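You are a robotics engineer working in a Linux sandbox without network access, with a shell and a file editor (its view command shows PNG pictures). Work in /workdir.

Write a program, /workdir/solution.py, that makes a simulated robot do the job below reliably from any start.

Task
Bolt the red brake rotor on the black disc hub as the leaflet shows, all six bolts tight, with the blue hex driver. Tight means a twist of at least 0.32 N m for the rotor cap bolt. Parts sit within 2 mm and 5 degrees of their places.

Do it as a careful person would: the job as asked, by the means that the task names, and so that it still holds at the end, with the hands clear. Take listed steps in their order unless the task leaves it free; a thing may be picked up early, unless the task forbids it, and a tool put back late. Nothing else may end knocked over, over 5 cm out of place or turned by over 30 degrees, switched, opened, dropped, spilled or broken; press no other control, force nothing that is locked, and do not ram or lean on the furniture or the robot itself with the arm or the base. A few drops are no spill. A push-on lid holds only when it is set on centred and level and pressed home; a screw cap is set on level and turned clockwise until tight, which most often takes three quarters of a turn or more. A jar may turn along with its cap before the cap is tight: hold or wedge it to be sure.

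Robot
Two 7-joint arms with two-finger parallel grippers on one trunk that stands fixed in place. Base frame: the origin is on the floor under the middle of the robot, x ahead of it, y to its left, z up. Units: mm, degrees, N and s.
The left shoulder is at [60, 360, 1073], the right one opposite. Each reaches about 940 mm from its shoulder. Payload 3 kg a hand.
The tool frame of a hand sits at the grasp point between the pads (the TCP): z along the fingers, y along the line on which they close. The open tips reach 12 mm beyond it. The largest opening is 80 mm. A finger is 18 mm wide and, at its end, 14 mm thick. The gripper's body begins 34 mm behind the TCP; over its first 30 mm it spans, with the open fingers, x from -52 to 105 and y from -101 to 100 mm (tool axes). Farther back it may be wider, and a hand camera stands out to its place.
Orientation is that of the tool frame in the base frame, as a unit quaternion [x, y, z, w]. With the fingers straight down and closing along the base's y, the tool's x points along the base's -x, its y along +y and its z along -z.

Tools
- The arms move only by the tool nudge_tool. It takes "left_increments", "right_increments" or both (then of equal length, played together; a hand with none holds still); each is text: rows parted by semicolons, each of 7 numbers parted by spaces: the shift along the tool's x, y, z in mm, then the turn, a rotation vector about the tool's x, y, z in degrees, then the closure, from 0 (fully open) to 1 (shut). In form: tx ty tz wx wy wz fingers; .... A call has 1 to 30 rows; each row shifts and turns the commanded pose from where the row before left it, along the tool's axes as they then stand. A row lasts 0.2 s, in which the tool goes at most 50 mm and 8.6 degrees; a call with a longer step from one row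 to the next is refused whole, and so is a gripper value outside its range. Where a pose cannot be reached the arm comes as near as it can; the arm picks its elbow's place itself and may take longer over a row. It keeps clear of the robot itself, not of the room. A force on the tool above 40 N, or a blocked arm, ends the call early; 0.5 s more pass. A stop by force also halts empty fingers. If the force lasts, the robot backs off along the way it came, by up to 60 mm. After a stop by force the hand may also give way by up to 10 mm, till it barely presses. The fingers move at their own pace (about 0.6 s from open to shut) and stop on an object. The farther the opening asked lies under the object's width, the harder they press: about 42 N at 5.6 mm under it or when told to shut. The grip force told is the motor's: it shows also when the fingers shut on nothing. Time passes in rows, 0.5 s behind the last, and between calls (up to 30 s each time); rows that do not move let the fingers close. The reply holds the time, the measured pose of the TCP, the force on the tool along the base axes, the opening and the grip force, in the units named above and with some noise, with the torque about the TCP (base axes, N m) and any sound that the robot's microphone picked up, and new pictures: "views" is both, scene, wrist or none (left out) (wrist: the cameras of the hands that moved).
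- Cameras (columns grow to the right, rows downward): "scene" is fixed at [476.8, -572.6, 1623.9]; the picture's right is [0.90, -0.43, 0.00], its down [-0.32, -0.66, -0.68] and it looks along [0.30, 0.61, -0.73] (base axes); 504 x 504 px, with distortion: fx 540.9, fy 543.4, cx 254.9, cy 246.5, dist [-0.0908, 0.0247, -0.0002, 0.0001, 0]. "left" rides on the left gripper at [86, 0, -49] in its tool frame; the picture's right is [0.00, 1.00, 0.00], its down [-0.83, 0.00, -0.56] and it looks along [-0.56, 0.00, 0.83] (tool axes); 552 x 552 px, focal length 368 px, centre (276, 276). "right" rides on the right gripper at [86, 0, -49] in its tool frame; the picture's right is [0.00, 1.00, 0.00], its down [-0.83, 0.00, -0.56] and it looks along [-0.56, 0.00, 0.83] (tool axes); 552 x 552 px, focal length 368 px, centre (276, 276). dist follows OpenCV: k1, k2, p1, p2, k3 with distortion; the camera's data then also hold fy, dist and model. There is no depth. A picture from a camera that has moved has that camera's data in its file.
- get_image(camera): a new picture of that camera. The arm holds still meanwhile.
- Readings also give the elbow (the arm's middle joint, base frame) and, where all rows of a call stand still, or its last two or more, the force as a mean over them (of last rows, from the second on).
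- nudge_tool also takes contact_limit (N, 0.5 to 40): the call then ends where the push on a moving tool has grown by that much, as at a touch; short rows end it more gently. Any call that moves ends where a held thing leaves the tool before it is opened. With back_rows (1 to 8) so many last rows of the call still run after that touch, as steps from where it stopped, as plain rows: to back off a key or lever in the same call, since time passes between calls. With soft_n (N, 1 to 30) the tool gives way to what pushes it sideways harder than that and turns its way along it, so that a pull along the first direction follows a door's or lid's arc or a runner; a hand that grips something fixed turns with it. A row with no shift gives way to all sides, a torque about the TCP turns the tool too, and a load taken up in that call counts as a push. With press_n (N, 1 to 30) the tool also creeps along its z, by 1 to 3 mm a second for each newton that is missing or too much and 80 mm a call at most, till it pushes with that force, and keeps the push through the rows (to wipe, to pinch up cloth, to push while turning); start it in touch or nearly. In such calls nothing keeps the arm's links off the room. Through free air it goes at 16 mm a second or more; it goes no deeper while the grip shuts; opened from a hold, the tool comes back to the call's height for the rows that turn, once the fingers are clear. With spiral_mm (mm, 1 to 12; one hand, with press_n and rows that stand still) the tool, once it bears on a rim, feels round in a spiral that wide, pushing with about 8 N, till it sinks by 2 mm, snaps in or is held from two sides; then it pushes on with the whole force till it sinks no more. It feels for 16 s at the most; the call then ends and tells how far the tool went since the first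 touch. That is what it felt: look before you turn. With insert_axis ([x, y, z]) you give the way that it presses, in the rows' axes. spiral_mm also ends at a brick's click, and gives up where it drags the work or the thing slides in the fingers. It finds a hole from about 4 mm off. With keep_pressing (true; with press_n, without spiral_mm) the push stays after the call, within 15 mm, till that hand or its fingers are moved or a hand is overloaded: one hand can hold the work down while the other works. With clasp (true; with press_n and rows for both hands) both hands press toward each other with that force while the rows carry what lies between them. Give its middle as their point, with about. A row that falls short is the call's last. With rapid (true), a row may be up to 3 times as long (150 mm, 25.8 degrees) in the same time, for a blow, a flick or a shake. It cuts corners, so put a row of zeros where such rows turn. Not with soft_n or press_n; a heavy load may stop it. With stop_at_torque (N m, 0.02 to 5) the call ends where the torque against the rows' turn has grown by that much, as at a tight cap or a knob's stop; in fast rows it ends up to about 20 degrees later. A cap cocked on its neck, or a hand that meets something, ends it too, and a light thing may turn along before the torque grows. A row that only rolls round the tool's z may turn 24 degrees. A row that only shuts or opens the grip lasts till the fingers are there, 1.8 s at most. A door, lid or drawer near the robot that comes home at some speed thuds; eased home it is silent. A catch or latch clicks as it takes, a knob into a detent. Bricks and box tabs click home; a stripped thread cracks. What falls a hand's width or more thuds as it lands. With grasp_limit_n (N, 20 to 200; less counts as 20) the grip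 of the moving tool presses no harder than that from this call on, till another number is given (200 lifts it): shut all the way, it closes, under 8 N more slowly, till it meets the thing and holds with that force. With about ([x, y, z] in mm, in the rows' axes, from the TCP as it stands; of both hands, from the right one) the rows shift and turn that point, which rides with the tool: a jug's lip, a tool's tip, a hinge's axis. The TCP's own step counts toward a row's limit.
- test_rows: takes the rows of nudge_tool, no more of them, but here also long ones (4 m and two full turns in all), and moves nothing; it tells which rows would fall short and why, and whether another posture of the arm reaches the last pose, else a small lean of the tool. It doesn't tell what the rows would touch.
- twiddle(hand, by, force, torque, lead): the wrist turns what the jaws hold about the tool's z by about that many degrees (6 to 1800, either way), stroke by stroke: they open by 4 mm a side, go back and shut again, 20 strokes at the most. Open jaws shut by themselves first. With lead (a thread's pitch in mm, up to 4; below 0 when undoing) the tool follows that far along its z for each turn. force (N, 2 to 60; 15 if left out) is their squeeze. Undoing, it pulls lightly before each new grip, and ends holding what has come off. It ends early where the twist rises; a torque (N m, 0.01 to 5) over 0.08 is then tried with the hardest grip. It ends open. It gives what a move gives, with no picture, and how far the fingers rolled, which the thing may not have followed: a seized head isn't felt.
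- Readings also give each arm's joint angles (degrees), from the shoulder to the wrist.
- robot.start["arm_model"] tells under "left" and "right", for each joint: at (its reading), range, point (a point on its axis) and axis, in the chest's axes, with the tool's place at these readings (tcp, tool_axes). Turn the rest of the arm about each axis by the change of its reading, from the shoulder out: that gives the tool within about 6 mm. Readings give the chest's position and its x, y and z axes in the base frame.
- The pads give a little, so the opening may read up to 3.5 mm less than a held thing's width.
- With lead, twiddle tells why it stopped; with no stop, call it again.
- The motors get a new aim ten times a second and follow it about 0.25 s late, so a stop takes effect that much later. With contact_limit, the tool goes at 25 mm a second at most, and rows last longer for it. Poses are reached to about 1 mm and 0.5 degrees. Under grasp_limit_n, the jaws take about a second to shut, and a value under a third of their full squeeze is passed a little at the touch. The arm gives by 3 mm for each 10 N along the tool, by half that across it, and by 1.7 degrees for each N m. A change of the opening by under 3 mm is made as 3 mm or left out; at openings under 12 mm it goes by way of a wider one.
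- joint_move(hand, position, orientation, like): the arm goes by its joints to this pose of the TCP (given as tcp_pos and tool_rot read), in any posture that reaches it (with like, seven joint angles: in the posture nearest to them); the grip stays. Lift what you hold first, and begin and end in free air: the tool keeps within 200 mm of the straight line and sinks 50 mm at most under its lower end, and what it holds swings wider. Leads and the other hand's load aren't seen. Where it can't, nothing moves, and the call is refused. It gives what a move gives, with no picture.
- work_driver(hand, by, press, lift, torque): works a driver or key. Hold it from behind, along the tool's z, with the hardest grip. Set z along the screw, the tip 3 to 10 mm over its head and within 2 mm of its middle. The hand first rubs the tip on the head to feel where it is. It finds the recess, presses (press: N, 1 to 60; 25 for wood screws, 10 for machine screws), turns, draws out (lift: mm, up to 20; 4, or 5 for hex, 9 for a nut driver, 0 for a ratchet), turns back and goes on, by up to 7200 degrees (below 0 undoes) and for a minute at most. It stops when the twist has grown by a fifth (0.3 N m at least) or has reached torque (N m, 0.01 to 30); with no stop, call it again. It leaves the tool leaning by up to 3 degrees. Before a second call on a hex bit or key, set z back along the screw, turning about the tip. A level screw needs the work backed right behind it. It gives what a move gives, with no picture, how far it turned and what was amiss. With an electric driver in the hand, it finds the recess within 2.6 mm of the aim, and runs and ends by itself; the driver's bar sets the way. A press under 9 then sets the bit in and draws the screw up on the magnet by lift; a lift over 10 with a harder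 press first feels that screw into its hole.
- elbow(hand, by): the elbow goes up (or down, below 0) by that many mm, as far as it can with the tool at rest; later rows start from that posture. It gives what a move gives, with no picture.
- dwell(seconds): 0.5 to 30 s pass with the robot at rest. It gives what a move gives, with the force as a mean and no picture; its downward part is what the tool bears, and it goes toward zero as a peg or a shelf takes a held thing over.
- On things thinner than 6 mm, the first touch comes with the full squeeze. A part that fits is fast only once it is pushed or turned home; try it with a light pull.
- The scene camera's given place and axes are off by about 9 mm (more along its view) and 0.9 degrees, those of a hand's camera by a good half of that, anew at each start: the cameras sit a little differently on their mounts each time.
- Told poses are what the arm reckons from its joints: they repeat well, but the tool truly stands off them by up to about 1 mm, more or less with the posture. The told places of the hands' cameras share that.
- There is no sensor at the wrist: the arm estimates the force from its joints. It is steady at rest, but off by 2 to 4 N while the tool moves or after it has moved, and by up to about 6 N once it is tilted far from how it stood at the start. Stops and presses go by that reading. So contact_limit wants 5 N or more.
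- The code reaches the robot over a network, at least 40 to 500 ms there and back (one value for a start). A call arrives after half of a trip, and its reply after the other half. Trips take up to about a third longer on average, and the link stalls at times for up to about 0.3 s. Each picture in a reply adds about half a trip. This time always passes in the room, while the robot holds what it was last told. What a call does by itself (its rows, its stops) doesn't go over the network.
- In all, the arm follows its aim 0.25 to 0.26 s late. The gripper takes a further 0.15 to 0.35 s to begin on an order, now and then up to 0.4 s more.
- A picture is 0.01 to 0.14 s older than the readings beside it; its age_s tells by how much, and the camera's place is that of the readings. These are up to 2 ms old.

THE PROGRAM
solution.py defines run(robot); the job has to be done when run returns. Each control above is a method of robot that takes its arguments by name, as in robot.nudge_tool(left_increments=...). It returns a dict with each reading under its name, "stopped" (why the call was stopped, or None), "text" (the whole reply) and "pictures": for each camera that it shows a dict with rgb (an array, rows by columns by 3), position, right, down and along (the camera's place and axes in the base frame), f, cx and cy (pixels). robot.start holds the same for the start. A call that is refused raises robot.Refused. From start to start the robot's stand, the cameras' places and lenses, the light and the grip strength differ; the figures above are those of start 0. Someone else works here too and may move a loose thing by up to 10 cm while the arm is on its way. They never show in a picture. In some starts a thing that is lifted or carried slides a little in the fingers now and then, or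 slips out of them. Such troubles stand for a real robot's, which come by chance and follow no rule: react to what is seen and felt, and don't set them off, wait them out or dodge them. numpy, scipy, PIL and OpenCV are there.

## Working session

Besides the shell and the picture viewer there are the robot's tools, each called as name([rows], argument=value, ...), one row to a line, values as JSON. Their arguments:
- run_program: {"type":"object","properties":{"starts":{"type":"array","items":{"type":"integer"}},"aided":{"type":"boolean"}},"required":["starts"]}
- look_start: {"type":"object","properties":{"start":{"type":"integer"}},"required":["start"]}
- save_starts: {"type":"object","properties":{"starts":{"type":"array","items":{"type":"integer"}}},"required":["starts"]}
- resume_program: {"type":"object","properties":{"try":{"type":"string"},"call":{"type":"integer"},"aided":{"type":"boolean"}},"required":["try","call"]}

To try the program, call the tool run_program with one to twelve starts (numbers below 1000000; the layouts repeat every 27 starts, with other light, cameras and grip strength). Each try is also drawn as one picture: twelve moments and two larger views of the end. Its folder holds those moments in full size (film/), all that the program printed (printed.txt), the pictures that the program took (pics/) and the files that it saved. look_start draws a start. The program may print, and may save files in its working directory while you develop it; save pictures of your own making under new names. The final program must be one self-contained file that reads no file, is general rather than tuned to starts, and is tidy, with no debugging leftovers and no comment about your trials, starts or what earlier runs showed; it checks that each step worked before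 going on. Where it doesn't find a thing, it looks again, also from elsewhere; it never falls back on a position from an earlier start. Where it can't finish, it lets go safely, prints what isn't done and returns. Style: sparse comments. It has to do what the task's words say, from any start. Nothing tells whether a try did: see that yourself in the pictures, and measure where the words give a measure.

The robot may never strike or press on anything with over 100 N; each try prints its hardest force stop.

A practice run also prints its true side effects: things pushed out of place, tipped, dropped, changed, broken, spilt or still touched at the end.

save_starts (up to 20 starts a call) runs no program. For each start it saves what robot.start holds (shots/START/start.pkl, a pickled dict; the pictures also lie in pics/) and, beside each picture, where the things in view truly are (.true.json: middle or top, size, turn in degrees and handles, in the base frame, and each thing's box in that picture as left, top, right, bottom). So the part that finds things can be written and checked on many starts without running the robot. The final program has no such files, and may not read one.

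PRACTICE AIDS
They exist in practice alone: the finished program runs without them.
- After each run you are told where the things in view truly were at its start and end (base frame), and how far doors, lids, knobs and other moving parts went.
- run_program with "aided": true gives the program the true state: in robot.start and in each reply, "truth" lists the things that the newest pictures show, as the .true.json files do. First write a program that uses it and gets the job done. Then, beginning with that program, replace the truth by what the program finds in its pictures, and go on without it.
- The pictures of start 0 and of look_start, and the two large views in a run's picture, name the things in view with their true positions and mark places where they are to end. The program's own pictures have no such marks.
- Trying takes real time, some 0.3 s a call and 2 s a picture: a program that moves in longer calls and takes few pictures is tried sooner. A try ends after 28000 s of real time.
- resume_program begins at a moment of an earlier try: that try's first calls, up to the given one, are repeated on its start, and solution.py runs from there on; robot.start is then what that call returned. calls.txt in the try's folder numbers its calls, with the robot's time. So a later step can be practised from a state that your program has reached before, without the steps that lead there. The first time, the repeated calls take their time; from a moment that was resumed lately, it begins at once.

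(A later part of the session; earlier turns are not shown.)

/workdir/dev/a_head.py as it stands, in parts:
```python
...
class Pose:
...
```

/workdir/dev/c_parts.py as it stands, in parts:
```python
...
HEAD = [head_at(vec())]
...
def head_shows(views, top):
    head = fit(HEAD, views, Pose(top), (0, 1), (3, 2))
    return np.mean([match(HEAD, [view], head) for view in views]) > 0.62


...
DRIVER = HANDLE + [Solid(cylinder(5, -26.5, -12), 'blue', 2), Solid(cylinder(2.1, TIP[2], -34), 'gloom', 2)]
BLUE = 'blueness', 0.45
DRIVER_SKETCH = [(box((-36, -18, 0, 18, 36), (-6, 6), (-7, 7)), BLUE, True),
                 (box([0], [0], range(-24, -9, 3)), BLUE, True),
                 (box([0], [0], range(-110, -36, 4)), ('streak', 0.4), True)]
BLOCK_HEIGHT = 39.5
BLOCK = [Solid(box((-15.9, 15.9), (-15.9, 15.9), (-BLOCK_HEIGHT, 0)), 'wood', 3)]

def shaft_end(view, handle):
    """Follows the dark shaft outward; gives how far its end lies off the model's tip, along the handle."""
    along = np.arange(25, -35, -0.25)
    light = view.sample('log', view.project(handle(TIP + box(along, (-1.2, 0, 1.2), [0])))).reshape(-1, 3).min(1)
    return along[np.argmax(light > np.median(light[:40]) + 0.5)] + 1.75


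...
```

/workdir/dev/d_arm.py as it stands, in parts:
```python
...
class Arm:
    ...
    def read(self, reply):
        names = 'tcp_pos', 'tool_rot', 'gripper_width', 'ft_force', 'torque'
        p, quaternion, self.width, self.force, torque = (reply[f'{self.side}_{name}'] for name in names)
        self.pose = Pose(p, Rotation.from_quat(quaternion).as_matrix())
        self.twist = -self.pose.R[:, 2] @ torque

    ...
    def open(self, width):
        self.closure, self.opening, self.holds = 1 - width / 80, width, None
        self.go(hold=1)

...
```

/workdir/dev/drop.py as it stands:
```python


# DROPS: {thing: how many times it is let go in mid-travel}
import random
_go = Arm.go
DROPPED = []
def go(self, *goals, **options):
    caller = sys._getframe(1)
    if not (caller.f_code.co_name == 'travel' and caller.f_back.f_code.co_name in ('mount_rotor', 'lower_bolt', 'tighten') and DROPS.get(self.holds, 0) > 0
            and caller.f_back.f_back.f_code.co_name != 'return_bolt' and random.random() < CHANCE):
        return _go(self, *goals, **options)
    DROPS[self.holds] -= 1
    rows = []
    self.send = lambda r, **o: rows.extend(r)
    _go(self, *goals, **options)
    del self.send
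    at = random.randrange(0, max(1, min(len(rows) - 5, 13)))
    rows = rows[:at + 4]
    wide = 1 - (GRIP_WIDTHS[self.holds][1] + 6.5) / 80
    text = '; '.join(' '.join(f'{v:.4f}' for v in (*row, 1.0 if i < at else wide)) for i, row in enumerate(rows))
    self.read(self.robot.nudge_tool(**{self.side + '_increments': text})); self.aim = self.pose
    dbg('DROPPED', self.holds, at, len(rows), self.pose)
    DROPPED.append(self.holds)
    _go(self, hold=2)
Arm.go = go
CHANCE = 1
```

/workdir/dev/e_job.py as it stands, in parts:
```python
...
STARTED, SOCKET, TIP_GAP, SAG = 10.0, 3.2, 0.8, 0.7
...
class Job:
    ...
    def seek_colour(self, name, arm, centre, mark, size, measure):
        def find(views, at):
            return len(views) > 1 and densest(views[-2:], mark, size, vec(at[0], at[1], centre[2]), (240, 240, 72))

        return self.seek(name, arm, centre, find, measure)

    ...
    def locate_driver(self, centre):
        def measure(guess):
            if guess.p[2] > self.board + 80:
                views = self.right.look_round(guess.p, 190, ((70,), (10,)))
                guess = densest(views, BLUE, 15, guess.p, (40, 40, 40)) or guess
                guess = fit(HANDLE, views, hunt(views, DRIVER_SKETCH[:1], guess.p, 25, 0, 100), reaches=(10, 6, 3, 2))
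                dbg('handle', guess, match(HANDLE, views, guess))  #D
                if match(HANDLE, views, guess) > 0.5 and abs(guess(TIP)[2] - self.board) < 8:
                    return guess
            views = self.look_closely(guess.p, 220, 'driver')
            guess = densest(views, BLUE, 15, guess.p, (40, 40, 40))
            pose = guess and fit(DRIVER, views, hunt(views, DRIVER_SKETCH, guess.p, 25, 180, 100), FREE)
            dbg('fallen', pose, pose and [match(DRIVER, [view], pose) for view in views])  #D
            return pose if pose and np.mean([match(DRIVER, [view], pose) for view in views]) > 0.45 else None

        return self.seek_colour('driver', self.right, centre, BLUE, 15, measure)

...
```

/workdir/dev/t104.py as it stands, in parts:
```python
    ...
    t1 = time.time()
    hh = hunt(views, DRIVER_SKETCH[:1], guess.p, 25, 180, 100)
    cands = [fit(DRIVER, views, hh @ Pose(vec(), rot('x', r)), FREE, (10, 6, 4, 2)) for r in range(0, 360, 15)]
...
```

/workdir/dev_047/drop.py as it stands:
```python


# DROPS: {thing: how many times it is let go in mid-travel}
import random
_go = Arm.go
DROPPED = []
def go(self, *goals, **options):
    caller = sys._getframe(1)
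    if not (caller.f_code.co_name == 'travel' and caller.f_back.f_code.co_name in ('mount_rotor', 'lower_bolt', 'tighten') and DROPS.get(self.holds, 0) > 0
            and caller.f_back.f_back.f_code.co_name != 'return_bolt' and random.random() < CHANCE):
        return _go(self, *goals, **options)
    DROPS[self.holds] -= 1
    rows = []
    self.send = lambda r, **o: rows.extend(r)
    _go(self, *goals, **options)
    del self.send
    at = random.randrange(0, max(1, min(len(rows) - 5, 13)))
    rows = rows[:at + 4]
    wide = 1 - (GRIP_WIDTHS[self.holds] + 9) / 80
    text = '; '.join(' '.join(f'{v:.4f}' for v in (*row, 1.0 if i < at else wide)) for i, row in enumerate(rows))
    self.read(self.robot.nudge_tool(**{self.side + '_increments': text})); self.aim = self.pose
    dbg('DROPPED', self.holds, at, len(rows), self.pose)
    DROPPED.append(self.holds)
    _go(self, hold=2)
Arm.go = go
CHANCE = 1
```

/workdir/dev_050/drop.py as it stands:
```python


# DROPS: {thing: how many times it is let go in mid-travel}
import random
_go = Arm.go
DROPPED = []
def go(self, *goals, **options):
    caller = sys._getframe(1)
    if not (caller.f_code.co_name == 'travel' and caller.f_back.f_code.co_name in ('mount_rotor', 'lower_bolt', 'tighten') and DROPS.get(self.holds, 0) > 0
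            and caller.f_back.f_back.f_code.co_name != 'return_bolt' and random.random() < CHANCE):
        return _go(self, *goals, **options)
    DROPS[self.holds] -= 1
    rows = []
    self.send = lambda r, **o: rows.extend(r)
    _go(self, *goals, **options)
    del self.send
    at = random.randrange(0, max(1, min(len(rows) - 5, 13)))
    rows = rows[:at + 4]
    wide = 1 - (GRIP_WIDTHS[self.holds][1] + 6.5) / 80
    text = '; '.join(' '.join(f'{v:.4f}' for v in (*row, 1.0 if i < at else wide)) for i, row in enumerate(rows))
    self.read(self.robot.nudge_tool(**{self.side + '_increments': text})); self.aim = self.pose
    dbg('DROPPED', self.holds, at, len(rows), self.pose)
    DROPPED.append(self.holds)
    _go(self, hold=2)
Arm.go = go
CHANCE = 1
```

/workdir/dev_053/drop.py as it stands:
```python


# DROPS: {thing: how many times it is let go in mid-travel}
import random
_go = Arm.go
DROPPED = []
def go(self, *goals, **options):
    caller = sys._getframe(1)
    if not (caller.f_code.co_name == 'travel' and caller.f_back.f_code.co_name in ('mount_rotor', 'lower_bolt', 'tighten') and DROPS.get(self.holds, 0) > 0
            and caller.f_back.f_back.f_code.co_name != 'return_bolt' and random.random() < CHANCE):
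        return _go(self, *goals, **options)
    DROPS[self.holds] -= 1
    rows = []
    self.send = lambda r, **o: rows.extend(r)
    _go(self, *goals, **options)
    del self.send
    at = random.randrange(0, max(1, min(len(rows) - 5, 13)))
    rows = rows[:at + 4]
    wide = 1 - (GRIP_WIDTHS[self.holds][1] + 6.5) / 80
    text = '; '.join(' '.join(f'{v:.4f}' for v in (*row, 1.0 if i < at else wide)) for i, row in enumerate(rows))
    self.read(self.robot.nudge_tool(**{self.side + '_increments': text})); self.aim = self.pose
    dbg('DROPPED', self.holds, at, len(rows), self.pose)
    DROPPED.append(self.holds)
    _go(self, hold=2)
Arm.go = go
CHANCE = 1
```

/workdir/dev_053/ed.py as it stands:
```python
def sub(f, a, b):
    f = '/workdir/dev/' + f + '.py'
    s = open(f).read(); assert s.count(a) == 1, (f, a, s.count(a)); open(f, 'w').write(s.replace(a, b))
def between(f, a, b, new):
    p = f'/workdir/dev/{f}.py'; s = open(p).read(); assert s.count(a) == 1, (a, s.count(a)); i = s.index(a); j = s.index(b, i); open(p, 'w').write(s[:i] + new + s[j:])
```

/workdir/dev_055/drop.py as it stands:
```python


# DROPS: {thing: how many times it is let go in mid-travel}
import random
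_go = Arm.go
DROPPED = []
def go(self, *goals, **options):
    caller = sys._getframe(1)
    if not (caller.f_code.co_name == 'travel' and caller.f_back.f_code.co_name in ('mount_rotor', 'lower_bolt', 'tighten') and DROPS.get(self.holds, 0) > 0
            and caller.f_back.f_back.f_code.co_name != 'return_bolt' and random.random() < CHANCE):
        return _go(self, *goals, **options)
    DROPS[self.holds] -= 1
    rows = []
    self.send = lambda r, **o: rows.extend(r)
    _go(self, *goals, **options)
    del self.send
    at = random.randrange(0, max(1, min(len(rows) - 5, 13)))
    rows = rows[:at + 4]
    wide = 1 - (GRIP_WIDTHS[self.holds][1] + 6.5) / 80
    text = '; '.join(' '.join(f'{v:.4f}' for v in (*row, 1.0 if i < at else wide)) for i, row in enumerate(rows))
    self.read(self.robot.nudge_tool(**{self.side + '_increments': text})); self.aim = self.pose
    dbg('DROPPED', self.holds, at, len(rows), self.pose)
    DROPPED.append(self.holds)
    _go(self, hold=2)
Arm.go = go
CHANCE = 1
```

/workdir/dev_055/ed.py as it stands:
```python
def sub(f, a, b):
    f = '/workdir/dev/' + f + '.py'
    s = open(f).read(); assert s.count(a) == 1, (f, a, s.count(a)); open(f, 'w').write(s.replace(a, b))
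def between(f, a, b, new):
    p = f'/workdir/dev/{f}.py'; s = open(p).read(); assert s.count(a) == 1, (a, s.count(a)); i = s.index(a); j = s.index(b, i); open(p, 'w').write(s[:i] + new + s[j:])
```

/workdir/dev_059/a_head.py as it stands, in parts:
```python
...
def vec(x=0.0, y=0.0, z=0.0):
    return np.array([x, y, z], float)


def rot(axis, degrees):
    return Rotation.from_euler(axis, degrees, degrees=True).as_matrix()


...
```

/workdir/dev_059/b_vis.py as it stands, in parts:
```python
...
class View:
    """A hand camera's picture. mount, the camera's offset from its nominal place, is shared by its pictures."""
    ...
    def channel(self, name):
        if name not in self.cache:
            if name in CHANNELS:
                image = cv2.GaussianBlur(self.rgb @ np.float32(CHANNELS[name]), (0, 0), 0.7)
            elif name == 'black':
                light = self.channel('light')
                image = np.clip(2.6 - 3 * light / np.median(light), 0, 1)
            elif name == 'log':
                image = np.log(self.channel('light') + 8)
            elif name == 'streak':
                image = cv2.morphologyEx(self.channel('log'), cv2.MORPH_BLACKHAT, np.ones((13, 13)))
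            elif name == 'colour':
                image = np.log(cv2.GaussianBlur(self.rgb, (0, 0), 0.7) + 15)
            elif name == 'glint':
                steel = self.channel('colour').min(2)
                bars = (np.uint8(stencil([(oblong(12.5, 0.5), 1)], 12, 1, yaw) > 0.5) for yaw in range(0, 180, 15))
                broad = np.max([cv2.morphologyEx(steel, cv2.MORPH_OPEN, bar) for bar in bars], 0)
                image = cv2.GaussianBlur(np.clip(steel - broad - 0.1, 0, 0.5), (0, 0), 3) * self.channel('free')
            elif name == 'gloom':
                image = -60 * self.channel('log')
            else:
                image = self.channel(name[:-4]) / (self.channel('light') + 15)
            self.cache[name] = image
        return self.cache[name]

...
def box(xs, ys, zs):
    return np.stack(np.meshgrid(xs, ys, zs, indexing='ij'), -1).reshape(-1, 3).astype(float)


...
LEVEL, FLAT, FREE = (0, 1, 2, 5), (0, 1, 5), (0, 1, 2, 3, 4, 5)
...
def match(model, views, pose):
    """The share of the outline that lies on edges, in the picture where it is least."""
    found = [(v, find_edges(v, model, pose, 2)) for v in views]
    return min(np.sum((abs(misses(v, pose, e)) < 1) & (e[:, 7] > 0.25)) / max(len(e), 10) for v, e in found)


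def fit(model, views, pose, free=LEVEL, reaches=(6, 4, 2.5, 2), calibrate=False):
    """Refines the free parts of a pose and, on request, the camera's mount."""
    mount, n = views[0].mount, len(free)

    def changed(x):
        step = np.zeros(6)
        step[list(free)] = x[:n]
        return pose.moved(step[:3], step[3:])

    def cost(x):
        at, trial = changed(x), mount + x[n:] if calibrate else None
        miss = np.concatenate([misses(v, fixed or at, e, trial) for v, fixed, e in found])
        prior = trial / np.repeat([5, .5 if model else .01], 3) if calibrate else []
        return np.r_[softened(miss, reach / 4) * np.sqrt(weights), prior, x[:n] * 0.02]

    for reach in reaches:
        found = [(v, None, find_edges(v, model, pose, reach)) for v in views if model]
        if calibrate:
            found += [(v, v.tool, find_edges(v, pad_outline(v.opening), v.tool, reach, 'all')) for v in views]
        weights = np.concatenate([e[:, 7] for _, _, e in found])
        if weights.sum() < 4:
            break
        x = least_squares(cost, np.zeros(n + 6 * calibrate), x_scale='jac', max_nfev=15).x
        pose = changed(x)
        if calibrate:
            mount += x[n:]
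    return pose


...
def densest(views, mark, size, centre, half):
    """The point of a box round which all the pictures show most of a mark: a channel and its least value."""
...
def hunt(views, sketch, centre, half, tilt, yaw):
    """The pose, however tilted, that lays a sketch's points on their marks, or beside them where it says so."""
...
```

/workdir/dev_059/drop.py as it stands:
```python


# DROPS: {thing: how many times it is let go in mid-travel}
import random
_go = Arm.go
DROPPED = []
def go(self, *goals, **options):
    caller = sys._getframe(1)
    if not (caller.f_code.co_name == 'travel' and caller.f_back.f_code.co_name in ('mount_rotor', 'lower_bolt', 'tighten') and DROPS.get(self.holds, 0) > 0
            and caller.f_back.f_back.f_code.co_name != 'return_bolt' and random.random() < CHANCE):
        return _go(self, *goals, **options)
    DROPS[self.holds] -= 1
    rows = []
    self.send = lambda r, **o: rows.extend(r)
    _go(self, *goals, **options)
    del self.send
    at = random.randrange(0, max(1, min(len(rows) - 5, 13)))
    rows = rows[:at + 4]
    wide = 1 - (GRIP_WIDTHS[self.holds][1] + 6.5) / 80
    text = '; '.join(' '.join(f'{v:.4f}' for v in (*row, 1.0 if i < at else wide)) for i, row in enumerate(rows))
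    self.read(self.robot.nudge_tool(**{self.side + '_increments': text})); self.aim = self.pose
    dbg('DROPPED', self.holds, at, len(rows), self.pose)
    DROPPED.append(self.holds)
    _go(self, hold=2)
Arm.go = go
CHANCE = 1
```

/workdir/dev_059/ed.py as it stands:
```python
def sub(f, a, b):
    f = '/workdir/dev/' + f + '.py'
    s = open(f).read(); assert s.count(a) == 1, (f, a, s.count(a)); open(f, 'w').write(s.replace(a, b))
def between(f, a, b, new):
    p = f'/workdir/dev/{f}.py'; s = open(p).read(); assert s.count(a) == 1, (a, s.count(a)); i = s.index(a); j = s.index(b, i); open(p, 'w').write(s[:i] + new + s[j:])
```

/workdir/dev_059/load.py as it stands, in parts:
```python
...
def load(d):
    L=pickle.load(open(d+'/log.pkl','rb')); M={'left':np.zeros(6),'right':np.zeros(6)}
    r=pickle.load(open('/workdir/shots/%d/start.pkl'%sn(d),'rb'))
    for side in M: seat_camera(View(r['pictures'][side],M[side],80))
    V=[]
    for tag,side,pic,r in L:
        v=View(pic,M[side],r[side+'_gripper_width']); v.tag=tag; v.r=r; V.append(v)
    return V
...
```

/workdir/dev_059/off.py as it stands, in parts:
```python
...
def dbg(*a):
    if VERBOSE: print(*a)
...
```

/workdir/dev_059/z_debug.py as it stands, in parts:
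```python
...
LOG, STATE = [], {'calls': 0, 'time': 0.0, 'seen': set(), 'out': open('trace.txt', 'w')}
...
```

```bash
cd /workdir; cat > /tmp/e5.py <<'EOF'
exec(open('/workdir/dev/ed.py').read())
between('c_parts', "DRIVER_SKETCH = [", "BLOCK_HEIGHT = ", "HANDLE_SKETCH = [(box((-36, -18, 0, 18, 36), (-6, 6), (-7, 7)), BLUE, True)]\n")
sub('c_parts', '''def shaft_end(view, handle):''', '''def fit_fallen_driver(views, middle):
    """Finds the handle by its colour, then tries the shaft all round it."""
    handle = hunt(views, HANDLE_SKETCH, middle, 25, 180, 100)
    poses = [fit(DRIVER, views, handle @ Pose(vec(), rot('x', a)), FREE, (10, 6, 4, 2)) for a in range(0, 360, 15)]
    scores = {pose: mean_match(DRIVER, views, pose) for pose in poses if np.linalg.norm(pose.p - handle.p) < 15}
    dbg('fallen', scores and max(scores, key=scores.get), max(scores.values(), default=0))  #D
    return max(scores, key=scores.get) if max(scores.values(), default=0) > 0.45 else None


def shaft_end(view, handle):''')
sub('c_parts', '''    head = fit(HEAD, views, Pose(top), (0, 1), (3, 2))
    return np.mean([match(HEAD, [view], head) for view in views]) > 0.62
''', '''    return mean_match(HEAD, views, fit(HEAD, views, Pose(top), (0, 1), (3, 2))) > 0.62
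''')
sub('b_vis', '''def fit(model, views, pose,''', '''def mean_match(model, views, pose):
    return np.mean([match(model, [view], pose) for view in views])


def fit(model, views, pose,''')
sub('b_vis', '''            elif name == 'streak':
                image = cv2.morphologyEx(self.channel('log'), cv2.MORPH_BLACKHAT, np.ones((13, 13)))
''', '')
sub('e_job', "DRIVER_SKETCH[:1]", "HANDLE_SKETCH")
between('e_job', "            pose = guess and fit(DRIVER, views, hunt(", "        return self.seek_colour('driver'", '''            return guess and fit_fallen_driver(views, guess.p)

''')
EOF
python3 /tmp/e5.py; grep -n "streak\|DRIVER_SKETCH" dev/[a-e]_*.py
cat > dev/t105.py <<'EOF'
exec(open('/workdir/dev/off.py').read())
def view_of(run, n):
    d = pickle.load(open(f'{run}/v{n:03d}.pkl', 'rb'))
    v = View(d['picture'], d['tcp'], d['mount'], d['width']); v.truth = d['truth']; return v
cases = [c for c in pickle.load(open('/tmp/fallen.pkl', 'rb')) if c[4] >= 0.6 or '054_start16' in c[0]]
last = None; n = 0
for run, call, ns, p, score in cases:
    if last is not None and np.linalg.norm(last - p) < 8: continue
    last = p
    views = [view_of(run, n) for n in ns]
    guess = densest(views, BLUE, 15, p, (40, 40, 40))
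    b = guess and fit_fallen_driver(views, guess.p)
    n += 1
    if not b or np.linalg.norm(b.p - p) > 0.7 or mean_match(DRIVER, views, b) < score - 0.03:
        print(run[5:], call, p, '%.2f' % score, 'new', b, b and '%.2f' % mean_match(DRIVER, views, b), flush=True)
print(n)
EOF
timeout 570 python3 dev/t105.py
```

```text
054_start164 182 [779.1  259.09 819.98] 0.21 new <780.58 260.20 818.42 y-51.29 t0.37> 0.80
054_start164 332 [774.56 260.97 829.14] 0.20 new <780.79 260.49 818.04 y-51.16 t0.37> 0.77
054_start167 145 [ 661.4  -239.94  813.19] 0.18 new <661.18 -249.49 817.97 y91.08 t0.39> 0.64
054_start167 175 [ 660.31 -250.27  822.44] 0.24 new <661.20 -249.55 817.80 y91.07 t0.24> 0.67
054_start167 215 [ 660.37 -245.71  806.99] 0.17 new <661.40 -249.87 817.82 y-89.14 t0.41> 0.64
054_start167 225 [ 660.77 -264.98  805.63] 0.16 new <661.45 -249.94 817.79 y91.06 t0.18> 0.63
054_start167 235 [ 662.41 -245.89  810.72] 0.18 new <661.38 -249.89 817.72 y90.88 t0.17> 0.63
054_start167 245 [ 662.43 -250.86  823.19] 0.23 new <661.30 -249.93 817.79 y-89.07 t0.41> 0.69
054_start167 285 [ 661.58 -240.14  813.45] 0.20 new <661.33 -249.96 817.90 y90.95 t0.41> 0.65
054_start167 295 [ 661.14 -249.1   821.5 ] 0.23 new <661.27 -249.81 818.06 y-89.04 t0.23> 0.64
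054_start167 305 [ 661.81 -241.    812.41] 0.19 new <661.35 -249.82 817.97 y-89.10 t0.22> 0.65
054_start167 355 [ 660.95 -268.28  806.35] 0.15 new <661.28 -249.84 817.98 y90.92 t0.75> 0.60
054_start167 365 [ 661.31 -249.3   821.04] 0.22 new <661.42 -249.96 818.00 y90.93 t0.17> 0.62
054_start167 385 [ 661.59 -246.4   807.57] 0.20 new <661.26 -249.77 817.76 y90.95 t0.40> 0.68
054_start167 425 [ 661.78 -239.92  813.88] 0.20 new <661.47 -249.86 818.14 y-89.00 t0.19> 0.63
054_start167 435 [ 661.13 -249.31  821.09] 0.23 new <661.33 -249.91 817.95 y-89.01 t0.36> 0.66
054_start167 455 [ 661.57 -240.9   813.49] 0.21 new <661.11 -249.86 818.01 y90.84 t0.19> 0.65
117
```

```bash
cd /workdir; cat > dev/h_driver3.py <<'EOF'
CHANCE = 1
DROPS = {'driver': 4}
PATIENCE = 14
_next = Job.next_step
def next_step(self):
    if self.mounted and not self.heights:
        self.heights = [STARTED] * 3
    if STATE.get('lost'):
        return None
    step = _next(self)
    if step and step.__name__ == 'take_driver' and not DROPS['driver']:
        self.tight = 3
        step = _next(self)
    if step and step.__name__ in ('take_bolt', 'tighten') and not DROPS['driver']:
        return self.return_driver if self.right.holds else None
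    return step
Job.next_step = next_step
_failed = failed
def failed(job, trouble):
    _failed(job, trouble)
    STATE['same'] = STATE.get('same', 0) + 1 if str(trouble) == STATE.get('last') else 0
    STATE['last'] = str(trouble)
    if 'was not found' in str(trouble) or (STATE['same'] >= 1 and 'not in the fingers' not in str(trouble)):
        STATE['lost'] = True
STEPS = 45
EOF
./build.sh dev/drop.py dev/h_driver3.py
```

```text
1858 solution.py
```

run_program(starts=[160,161,162,163,164,165,166,167], aided=true)

```text
start 160: the program ran to its end; ended at 940 s after 477 calls; force stops 0; side effects: none; picture: runs/062_start160/film.png
truly, at the start (base frame, mm): red brake rotor middle [810.0, 140.0, 838.0], turned -70.0 degrees; rotor cap bolt middle [740.0, -130.0, 825.0], turned -90.0 degrees; rotor cap bolt middle [740.0, -158.0, 825.0], turned -90.0 degrees; rotor cap bolt middle [740.0, -186.0, 825.0], turned -90.0 degrees; rotor cap bolt middle [740.0, -214.0, 825.0], turned -90.0 degrees; rotor cap bolt middle [740.0, -242.0, 825.0], turned -90.0 degrees; rotor cap bolt middle [740.0, -270.0, 825.0], turned -90.0 degrees; blue hex driver middle [850.0, -220.0, 871.0], turned -90.0 degrees; rotor job board middle [790.0, -30.0, 824.0], turned -90.0 degrees
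truly, at the end (base frame, mm): red brake rotor middle [699.0, -47.0, 882.0], turned -32.0 degrees; rotor cap bolt middle [739.0, -131.0, 825.0], turned -90.0 degrees; rotor cap bolt middle [739.0, -159.0, 825.0], turned -90.0 degrees; rotor cap bolt middle [739.0, -215.0, 825.0], turned -90.0 degrees; rotor cap bolt middle [740.0, -243.0, 825.0], turned -94.0 degrees; rotor cap bolt middle [739.0, -271.0, 825.0], turned -90.0 degrees
move_hub: the fingers do not come free of the hub
at call 56 105.7
tighten: the driver is not in the fingers
at call 164 300.4
tighten: the driver is not in the fingers
at call 269 520.5
tighten: the driver is not in the fingers
at call 315 603.9
tighten: the driver is not in the fingers
at call 421 826.8
survey: the rotor was not found
at call 471 927.8
Not done: 3 of the 6 bolts are in and 0 are tight.

start 161: the program ran to its end; ended at 376 s after 214 calls; force stops 0; side effects: none; picture: runs/062_start161/film.png
truly, at the start (base frame, mm): red brake rotor middle [760.0, 190.0, 838.0], turned -70.0 degrees; rotor cap bolt middle [690.0, -80.0, 825.0], turned -90.0 degrees; rotor cap bolt middle [690.0, -108.0, 825.0], turned -90.0 degrees; rotor cap bolt middle [690.0, -136.0, 825.0], turned -90.0 degrees; rotor cap bolt middle [690.0, -164.0, 825.0], turned -90.0 degrees; rotor cap bolt middle [690.0, -192.0, 825.0], turned -90.0 degrees; rotor cap bolt middle [690.0, -220.0, 825.0], turned -90.0 degrees; blue hex driver middle [800.0, -170.0, 871.0], turned -90.0 degrees; black disc hub middle [785.0, 20.0, 877.0], turned -90.0 degrees; rotor job board middle [740.0, 20.0, 824.0], turned -90.0 degrees; green star driver middle [730.0, 479.0, 806.0], turned -90.0 degrees
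truly, at the end (base frame, mm): red brake rotor middle [652.0, 48.0, 931.0], turned -89.0 degrees; rotor cap bolt middle [690.0, -80.0, 825.0], turned -89.0 degrees; rotor cap bolt middle [690.0, -108.0, 825.0], turned -90.0 degrees; rotor cap bolt middle [690.0, -136.0, 825.0], turned -90.0 degrees; rotor cap bolt middle [690.0, -164.0, 825.0], turned -90.0 degrees; rotor cap bolt middle [690.0, -192.0, 825.0], turned -90.0 degrees; rotor cap bolt middle [690.0, -220.0, 825.0], turned -90.0 degrees; blue hex driver middle [609.0, -315.0, 808.0], turned -96.0 degrees
tighten: the driver is not in the fingers
at call 104 180.7
recover_driver: the right arm falls short
at call 156 275.8
recover_driver: the right arm falls short
at call 208 369.5
Not done: 3 of the 6 bolts are in and 0 are tight.

start 162: the program ran to its end; ended at 326 s after 149 calls; force stops 0; side effects: blue driver on the floor; picture: runs/062_start162/film.png
truly, at the start (base frame, mm): red brake rotor middle [760.0, 240.0, 838.0], turned -70.0 degrees; rotor cap bolt middle [690.0, -30.0, 825.0], turned -90.0 degrees; rotor cap bolt middle [690.0, -58.0, 825.0], turned -90.0 degrees; rotor cap bolt middle [690.0, -86.0, 825.0], turned -90.0 degrees; rotor cap bolt middle [690.0, -114.0, 825.0], turned -90.0 degrees; rotor cap bolt middle [690.0, -142.0, 825.0], turned -90.0 degrees; rotor cap bolt middle [690.0, -170.0, 825.0], turned -90.0 degrees; blue hex driver middle [800.0, -120.0, 871.0], turned -90.0 degrees; rotor job board middle [740.0, 70.0, 824.0], turned -90.0 degrees; black disc hub middle [785.0, 70.0, 877.0], turned -90.0 degrees; green star driver middle [730.0, 529.0, 806.0], turned -90.0 degrees
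truly, at the end (base frame, mm): red brake rotor middle [648.0, 97.0, 931.0], turned -89.0 degrees; rotor cap bolt middle [690.0, -30.0, 825.0], turned -90.0 degrees; rotor cap bolt middle [690.0, -58.0, 825.0], turned -90.0 degrees; rotor cap bolt middle [690.0, -86.0, 825.0], turned -90.0 degrees; rotor cap bolt middle [690.0, -114.0, 825.0], turned -90.0 degrees; rotor cap bolt middle [690.0, -142.0, 825.0], turned -90.0 degrees; rotor cap bolt middle [690.0, -170.0, 825.0], turned -90.0 degrees
tighten: the driver is not in the fingers
at call 105 241.6
survey: the driver was not found
at call 143 316.9
Not done: 3 of the 6 bolts are in and 0 are tight.

start 163: the program ran to its end; ended at 549 s after 297 calls; force stops 2, the hardest at 40 N; side effects: none; picture: runs/062_start163/film.png
truly, at the start (base frame, mm): red brake rotor middle [660.0, 190.0, 838.0], turned -70.0 degrees; rotor cap bolt middle [590.0, -108.0, 825.0], turned -90.0 degrees; rotor cap bolt middle [590.0, -136.0, 825.0], turned -90.0 degrees; rotor cap bolt middle [590.0, -164.0, 825.0], turned -90.0 degrees; rotor cap bolt middle [590.0, -192.0, 825.0], turned -90.0 degrees; rotor cap bolt middle [590.0, -220.0, 825.0], turned -90.0 degrees; blue hex driver middle [700.0, -170.0, 871.0], turned -90.0 degrees; black disc hub middle [685.0, 20.0, 877.0], turned -90.0 degrees; rotor job board middle [640.0, 20.0, 824.0], turned -90.0 degrees; rotor leaflet middle [860.0, -230.0, 933.0], turned -90.0 degrees; green star driver middle [630.0, 479.0, 806.0], turned -90.0 degrees
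truly, at the end (base frame, mm): red brake rotor middle [685.0, 20.0, 931.0], turned -89.0 degrees; rotor cap bolt middle [590.0, -80.0, 825.0], turned -90.0 degrees; rotor cap bolt middle [590.0, -108.0, 825.0], turned -89.0 degrees; rotor cap bolt middle [589.0, -137.0, 825.0], turned -91.0 degrees; rotor cap bolt middle [590.0, -164.0, 825.0], turned -90.0 degrees; rotor cap bolt middle [590.0, -192.0, 825.0], turned -90.0 degrees; rotor cap bolt middle [590.0, -220.0, 825.0], turned -90.0 degrees; blue hex driver middle [611.0, -235.0, 813.0], turned -177.0 degrees
truly, parts that move: mountain bike axle turns from 0 (shut) to 360 (open) degrees: -0 at the start, -0 to -0 on the way, -0 at the end; wheel cassette turns from 0 (shut) to 360 (open) degrees: -0 at the start, -0 to -0 on the way, -0 at the end
tighten: the driver is not in the fingers
at call 88 152.6
tighten: the driver is not in the fingers
at call 169 311.2
recover_driver: the right hand was stopped in row 1 (right hand): the force on the tool passed its limit at 40 N (the readings are from after the stop); the commanded pose is now the measured one
at call 243 455.8
recover_driver: the right hand was stopped in row 1 (right hand): the force on the tool passed its limit at 40 N (the readings are from after the stop); the commanded pose is now the measured one
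at call 291 541.9
Not done: 3 of the 6 bolts are in and 0 are tight.

start 164: the program ran to its end; ended at 243 s after 149 calls; force stops 0; side effects: blue driver on the floor; picture: runs/062_start164/film.png
truly, at the start (base frame, mm): red brake rotor middle [710.0, 190.0, 838.0], turned -70.0 degrees; rotor cap bolt middle [640.0, -80.0, 825.0], turned -90.0 degrees; rotor cap bolt middle [640.0, -108.0, 825.0], turned -90.0 degrees; rotor cap bolt middle [640.0, -136.0, 825.0], turned -90.0 degrees; rotor cap bolt middle [640.0, -164.0, 825.0], turned -90.0 degrees; rotor cap bolt middle [640.0, -192.0, 825.0], turned -90.0 degrees; rotor cap bolt middle [640.0, -220.0, 825.0], turned -90.0 degrees; blue hex driver middle [750.0, -170.0, 871.0], turned -90.0 degrees; black disc hub middle [735.0, 20.0, 877.0], turned -90.0 degrees; rotor job board middle [690.0, 20.0, 824.0], turned -90.0 degrees; green star driver middle [680.0, 479.0, 806.0], turned -90.0 degrees
truly, at the end (base frame, mm): red brake rotor middle [698.0, 35.0, 931.0], turned -90.0 degrees; rotor cap bolt middle [640.0, -80.0, 825.0], turned -90.0 degrees; rotor cap bolt middle [640.0, -108.0, 825.0], turned -90.0 degrees; rotor cap bolt middle [640.0, -136.0, 825.0], turned -90.0 degrees; rotor cap bolt middle [640.0, -164.0, 825.0], turned -90.0 degrees; rotor cap bolt middle [640.0, -192.0, 825.0], turned -90.0 degrees; rotor cap bolt middle [640.0, -220.0, 825.0], turned -90.0 degrees
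truly, parts that move: mountain bike axle turns from 0 (shut) to 360 (open) degrees: -0 at the start, -0 to -0 on the way, -0 at the end
tighten: the driver is not in the fingers
at call 105 179.4
survey: the driver was not found
at call 143 238.1
Not done: 3 of the 6 bolts are in and 0 are tight.

start 165: the program ran to its end; ended at 732 s after 398 calls; force stops 0; side effects: none; picture: runs/062_start165/film.png
truly, at the start (base frame, mm): red brake rotor middle [710.0, 140.0, 838.0], turned -70.0 degrees; rotor cap bolt middle [640.0, -130.0, 825.0], turned -90.0 degrees; rotor cap bolt middle [640.0, -158.0, 825.0], turned -90.0 degrees; rotor cap bolt middle [640.0, -186.0, 825.0], turned -90.0 degrees; rotor cap bolt middle [640.0, -214.0, 825.0], turned -90.0 degrees; rotor cap bolt middle [640.0, -242.0, 825.0], turned -90.0 degrees; rotor cap bolt middle [640.0, -270.0, 825.0], turned -90.0 degrees; blue hex driver middle [750.0, -220.0, 871.0], turned -90.0 degrees; green star driver middle [680.0, 429.0, 806.0], turned -90.0 degrees; black disc hub middle [735.0, -30.0, 877.0], turned -90.0 degrees; rotor job board middle [690.0, -30.0, 824.0], turned -90.0 degrees; rotor leaflet middle [910.0, -280.0, 933.0], turned -90.0 degrees
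truly, at the end (base frame, mm): red brake rotor middle [735.0, -30.0, 931.0], turned -90.0 degrees; rotor cap bolt middle [640.0, -130.0, 825.0], turned -90.0 degrees; rotor cap bolt middle [640.0, -158.0, 825.0], turned -90.0 degrees; rotor cap bolt middle [640.0, -186.0, 825.0], turned -90.0 degrees; rotor cap bolt middle [640.0, -214.0, 825.0], turned -90.0 degrees; rotor cap bolt middle [640.0, -242.0, 825.0], turned -90.0 degrees; rotor cap bolt middle [640.0, -270.0, 825.0], turned -90.0 degrees; green star driver middle [680.0, 429.0, 806.0], turned -90.0 degrees
tighten: the driver is not in the fingers
at call 88 149.3
tighten: the driver is not in the fingers
at call 134 225.4
tighten: the driver is not in the fingers
at call 238 427.6
tighten: the driver is not in the fingers
at call 284 502.4
Not done: 3 of the 6 bolts are in and 3 are tight.

start 166: the program ran to its end; ended at 242 s after 150 calls; force stops 0; side effects: blue driver on the floor; picture: runs/062_start166/film.png
truly, at the start (base frame, mm): red brake rotor middle [810.0, 140.0, 838.0], turned -70.0 degrees; rotor cap bolt middle [740.0, -130.0, 825.0], turned -90.0 degrees; rotor cap bolt middle [740.0, -158.0, 825.0], turned -90.0 degrees; rotor cap bolt middle [740.0, -186.0, 825.0], turned -90.0 degrees; rotor cap bolt middle [740.0, -214.0, 825.0], turned -90.0 degrees; rotor cap bolt middle [740.0, -242.0, 825.0], turned -90.0 degrees; rotor cap bolt middle [740.0, -270.0, 825.0], turned -90.0 degrees; blue hex driver middle [850.0, -220.0, 871.0], turned -90.0 degrees
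truly, at the end (base frame, mm): red brake rotor middle [703.0, -5.0, 931.0], turned -91.0 degrees; rotor cap bolt middle [740.0, -130.0, 825.0], turned -90.0 degrees; rotor cap bolt middle [740.0, -158.0, 825.0], turned -90.0 degrees; rotor cap bolt middle [740.0, -186.0, 825.0], turned -90.0 degrees; rotor cap bolt middle [740.0, -242.0, 825.0], turned -90.0 degrees; rotor cap bolt middle [740.0, -270.0, 825.0], turned -90.0 degrees
tighten: the driver is not in the fingers
at call 106 181.3
survey: the driver was not found
at call 144 237.7
Not done: 3 of the 6 bolts are in and 0 are tight.

start 167: the program ran to its end; ended at 759 s after 390 calls; force stops 0; side effects: none; picture: runs/062_start167/film.png
truly, at the start (base frame, mm): red brake rotor middle [760.0, 190.0, 838.0], turned -70.0 degrees; rotor cap bolt middle [690.0, -80.0, 825.0], turned -90.0 degrees; rotor cap bolt middle [690.0, -108.0, 825.0], turned -90.0 degrees; rotor cap bolt middle [690.0, -136.0, 825.0], turned -90.0 degrees; rotor cap bolt middle [690.0, -164.0, 825.0], turned -90.0 degrees; rotor cap bolt middle [690.0, -192.0, 825.0], turned -90.0 degrees; rotor cap bolt middle [690.0, -220.0, 825.0], turned -90.0 degrees; blue hex driver middle [800.0, -170.0, 871.0], turned -90.0 degrees; rotor leaflet middle [960.0, -230.0, 933.0], turned -90.0 degrees
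truly, at the end (base frame, mm): red brake rotor middle [652.0, 48.0, 931.0], turned -90.0 degrees; rotor cap bolt middle [690.0, -80.0, 825.0], turned -90.0 degrees; rotor cap bolt middle [690.0, -108.0, 825.0], turned -90.0 degrees; rotor cap bolt middle [690.0, -136.0, 825.0], turned -90.0 degrees; rotor cap bolt middle [690.0, -164.0, 825.0], turned -90.0 degrees; rotor cap bolt middle [690.0, -192.0, 825.0], turned -90.0 degrees; rotor cap bolt middle [690.0, -220.0, 825.0], turned -90.0 degrees
truly, parts that move: mountain bike axle turns from 0 (shut) to 360 (open) degrees: -0 at the start, -0 to -0 on the way, -0 at the end
tighten: the driver is not in the fingers
at call 105 186.7
recover_driver: the fallen part is not in the fingers
at call 188 341.6
tighten: the driver is not in the fingers
at call 304 561.4
recover_driver: there is no room for the hand where the part has fallen
at call 344 625.5
recover_driver: there is no room for the hand where the part has fallen
at call 384 719.7
Not done: 3 of the 6 bolts are in and 0 are tight.
```

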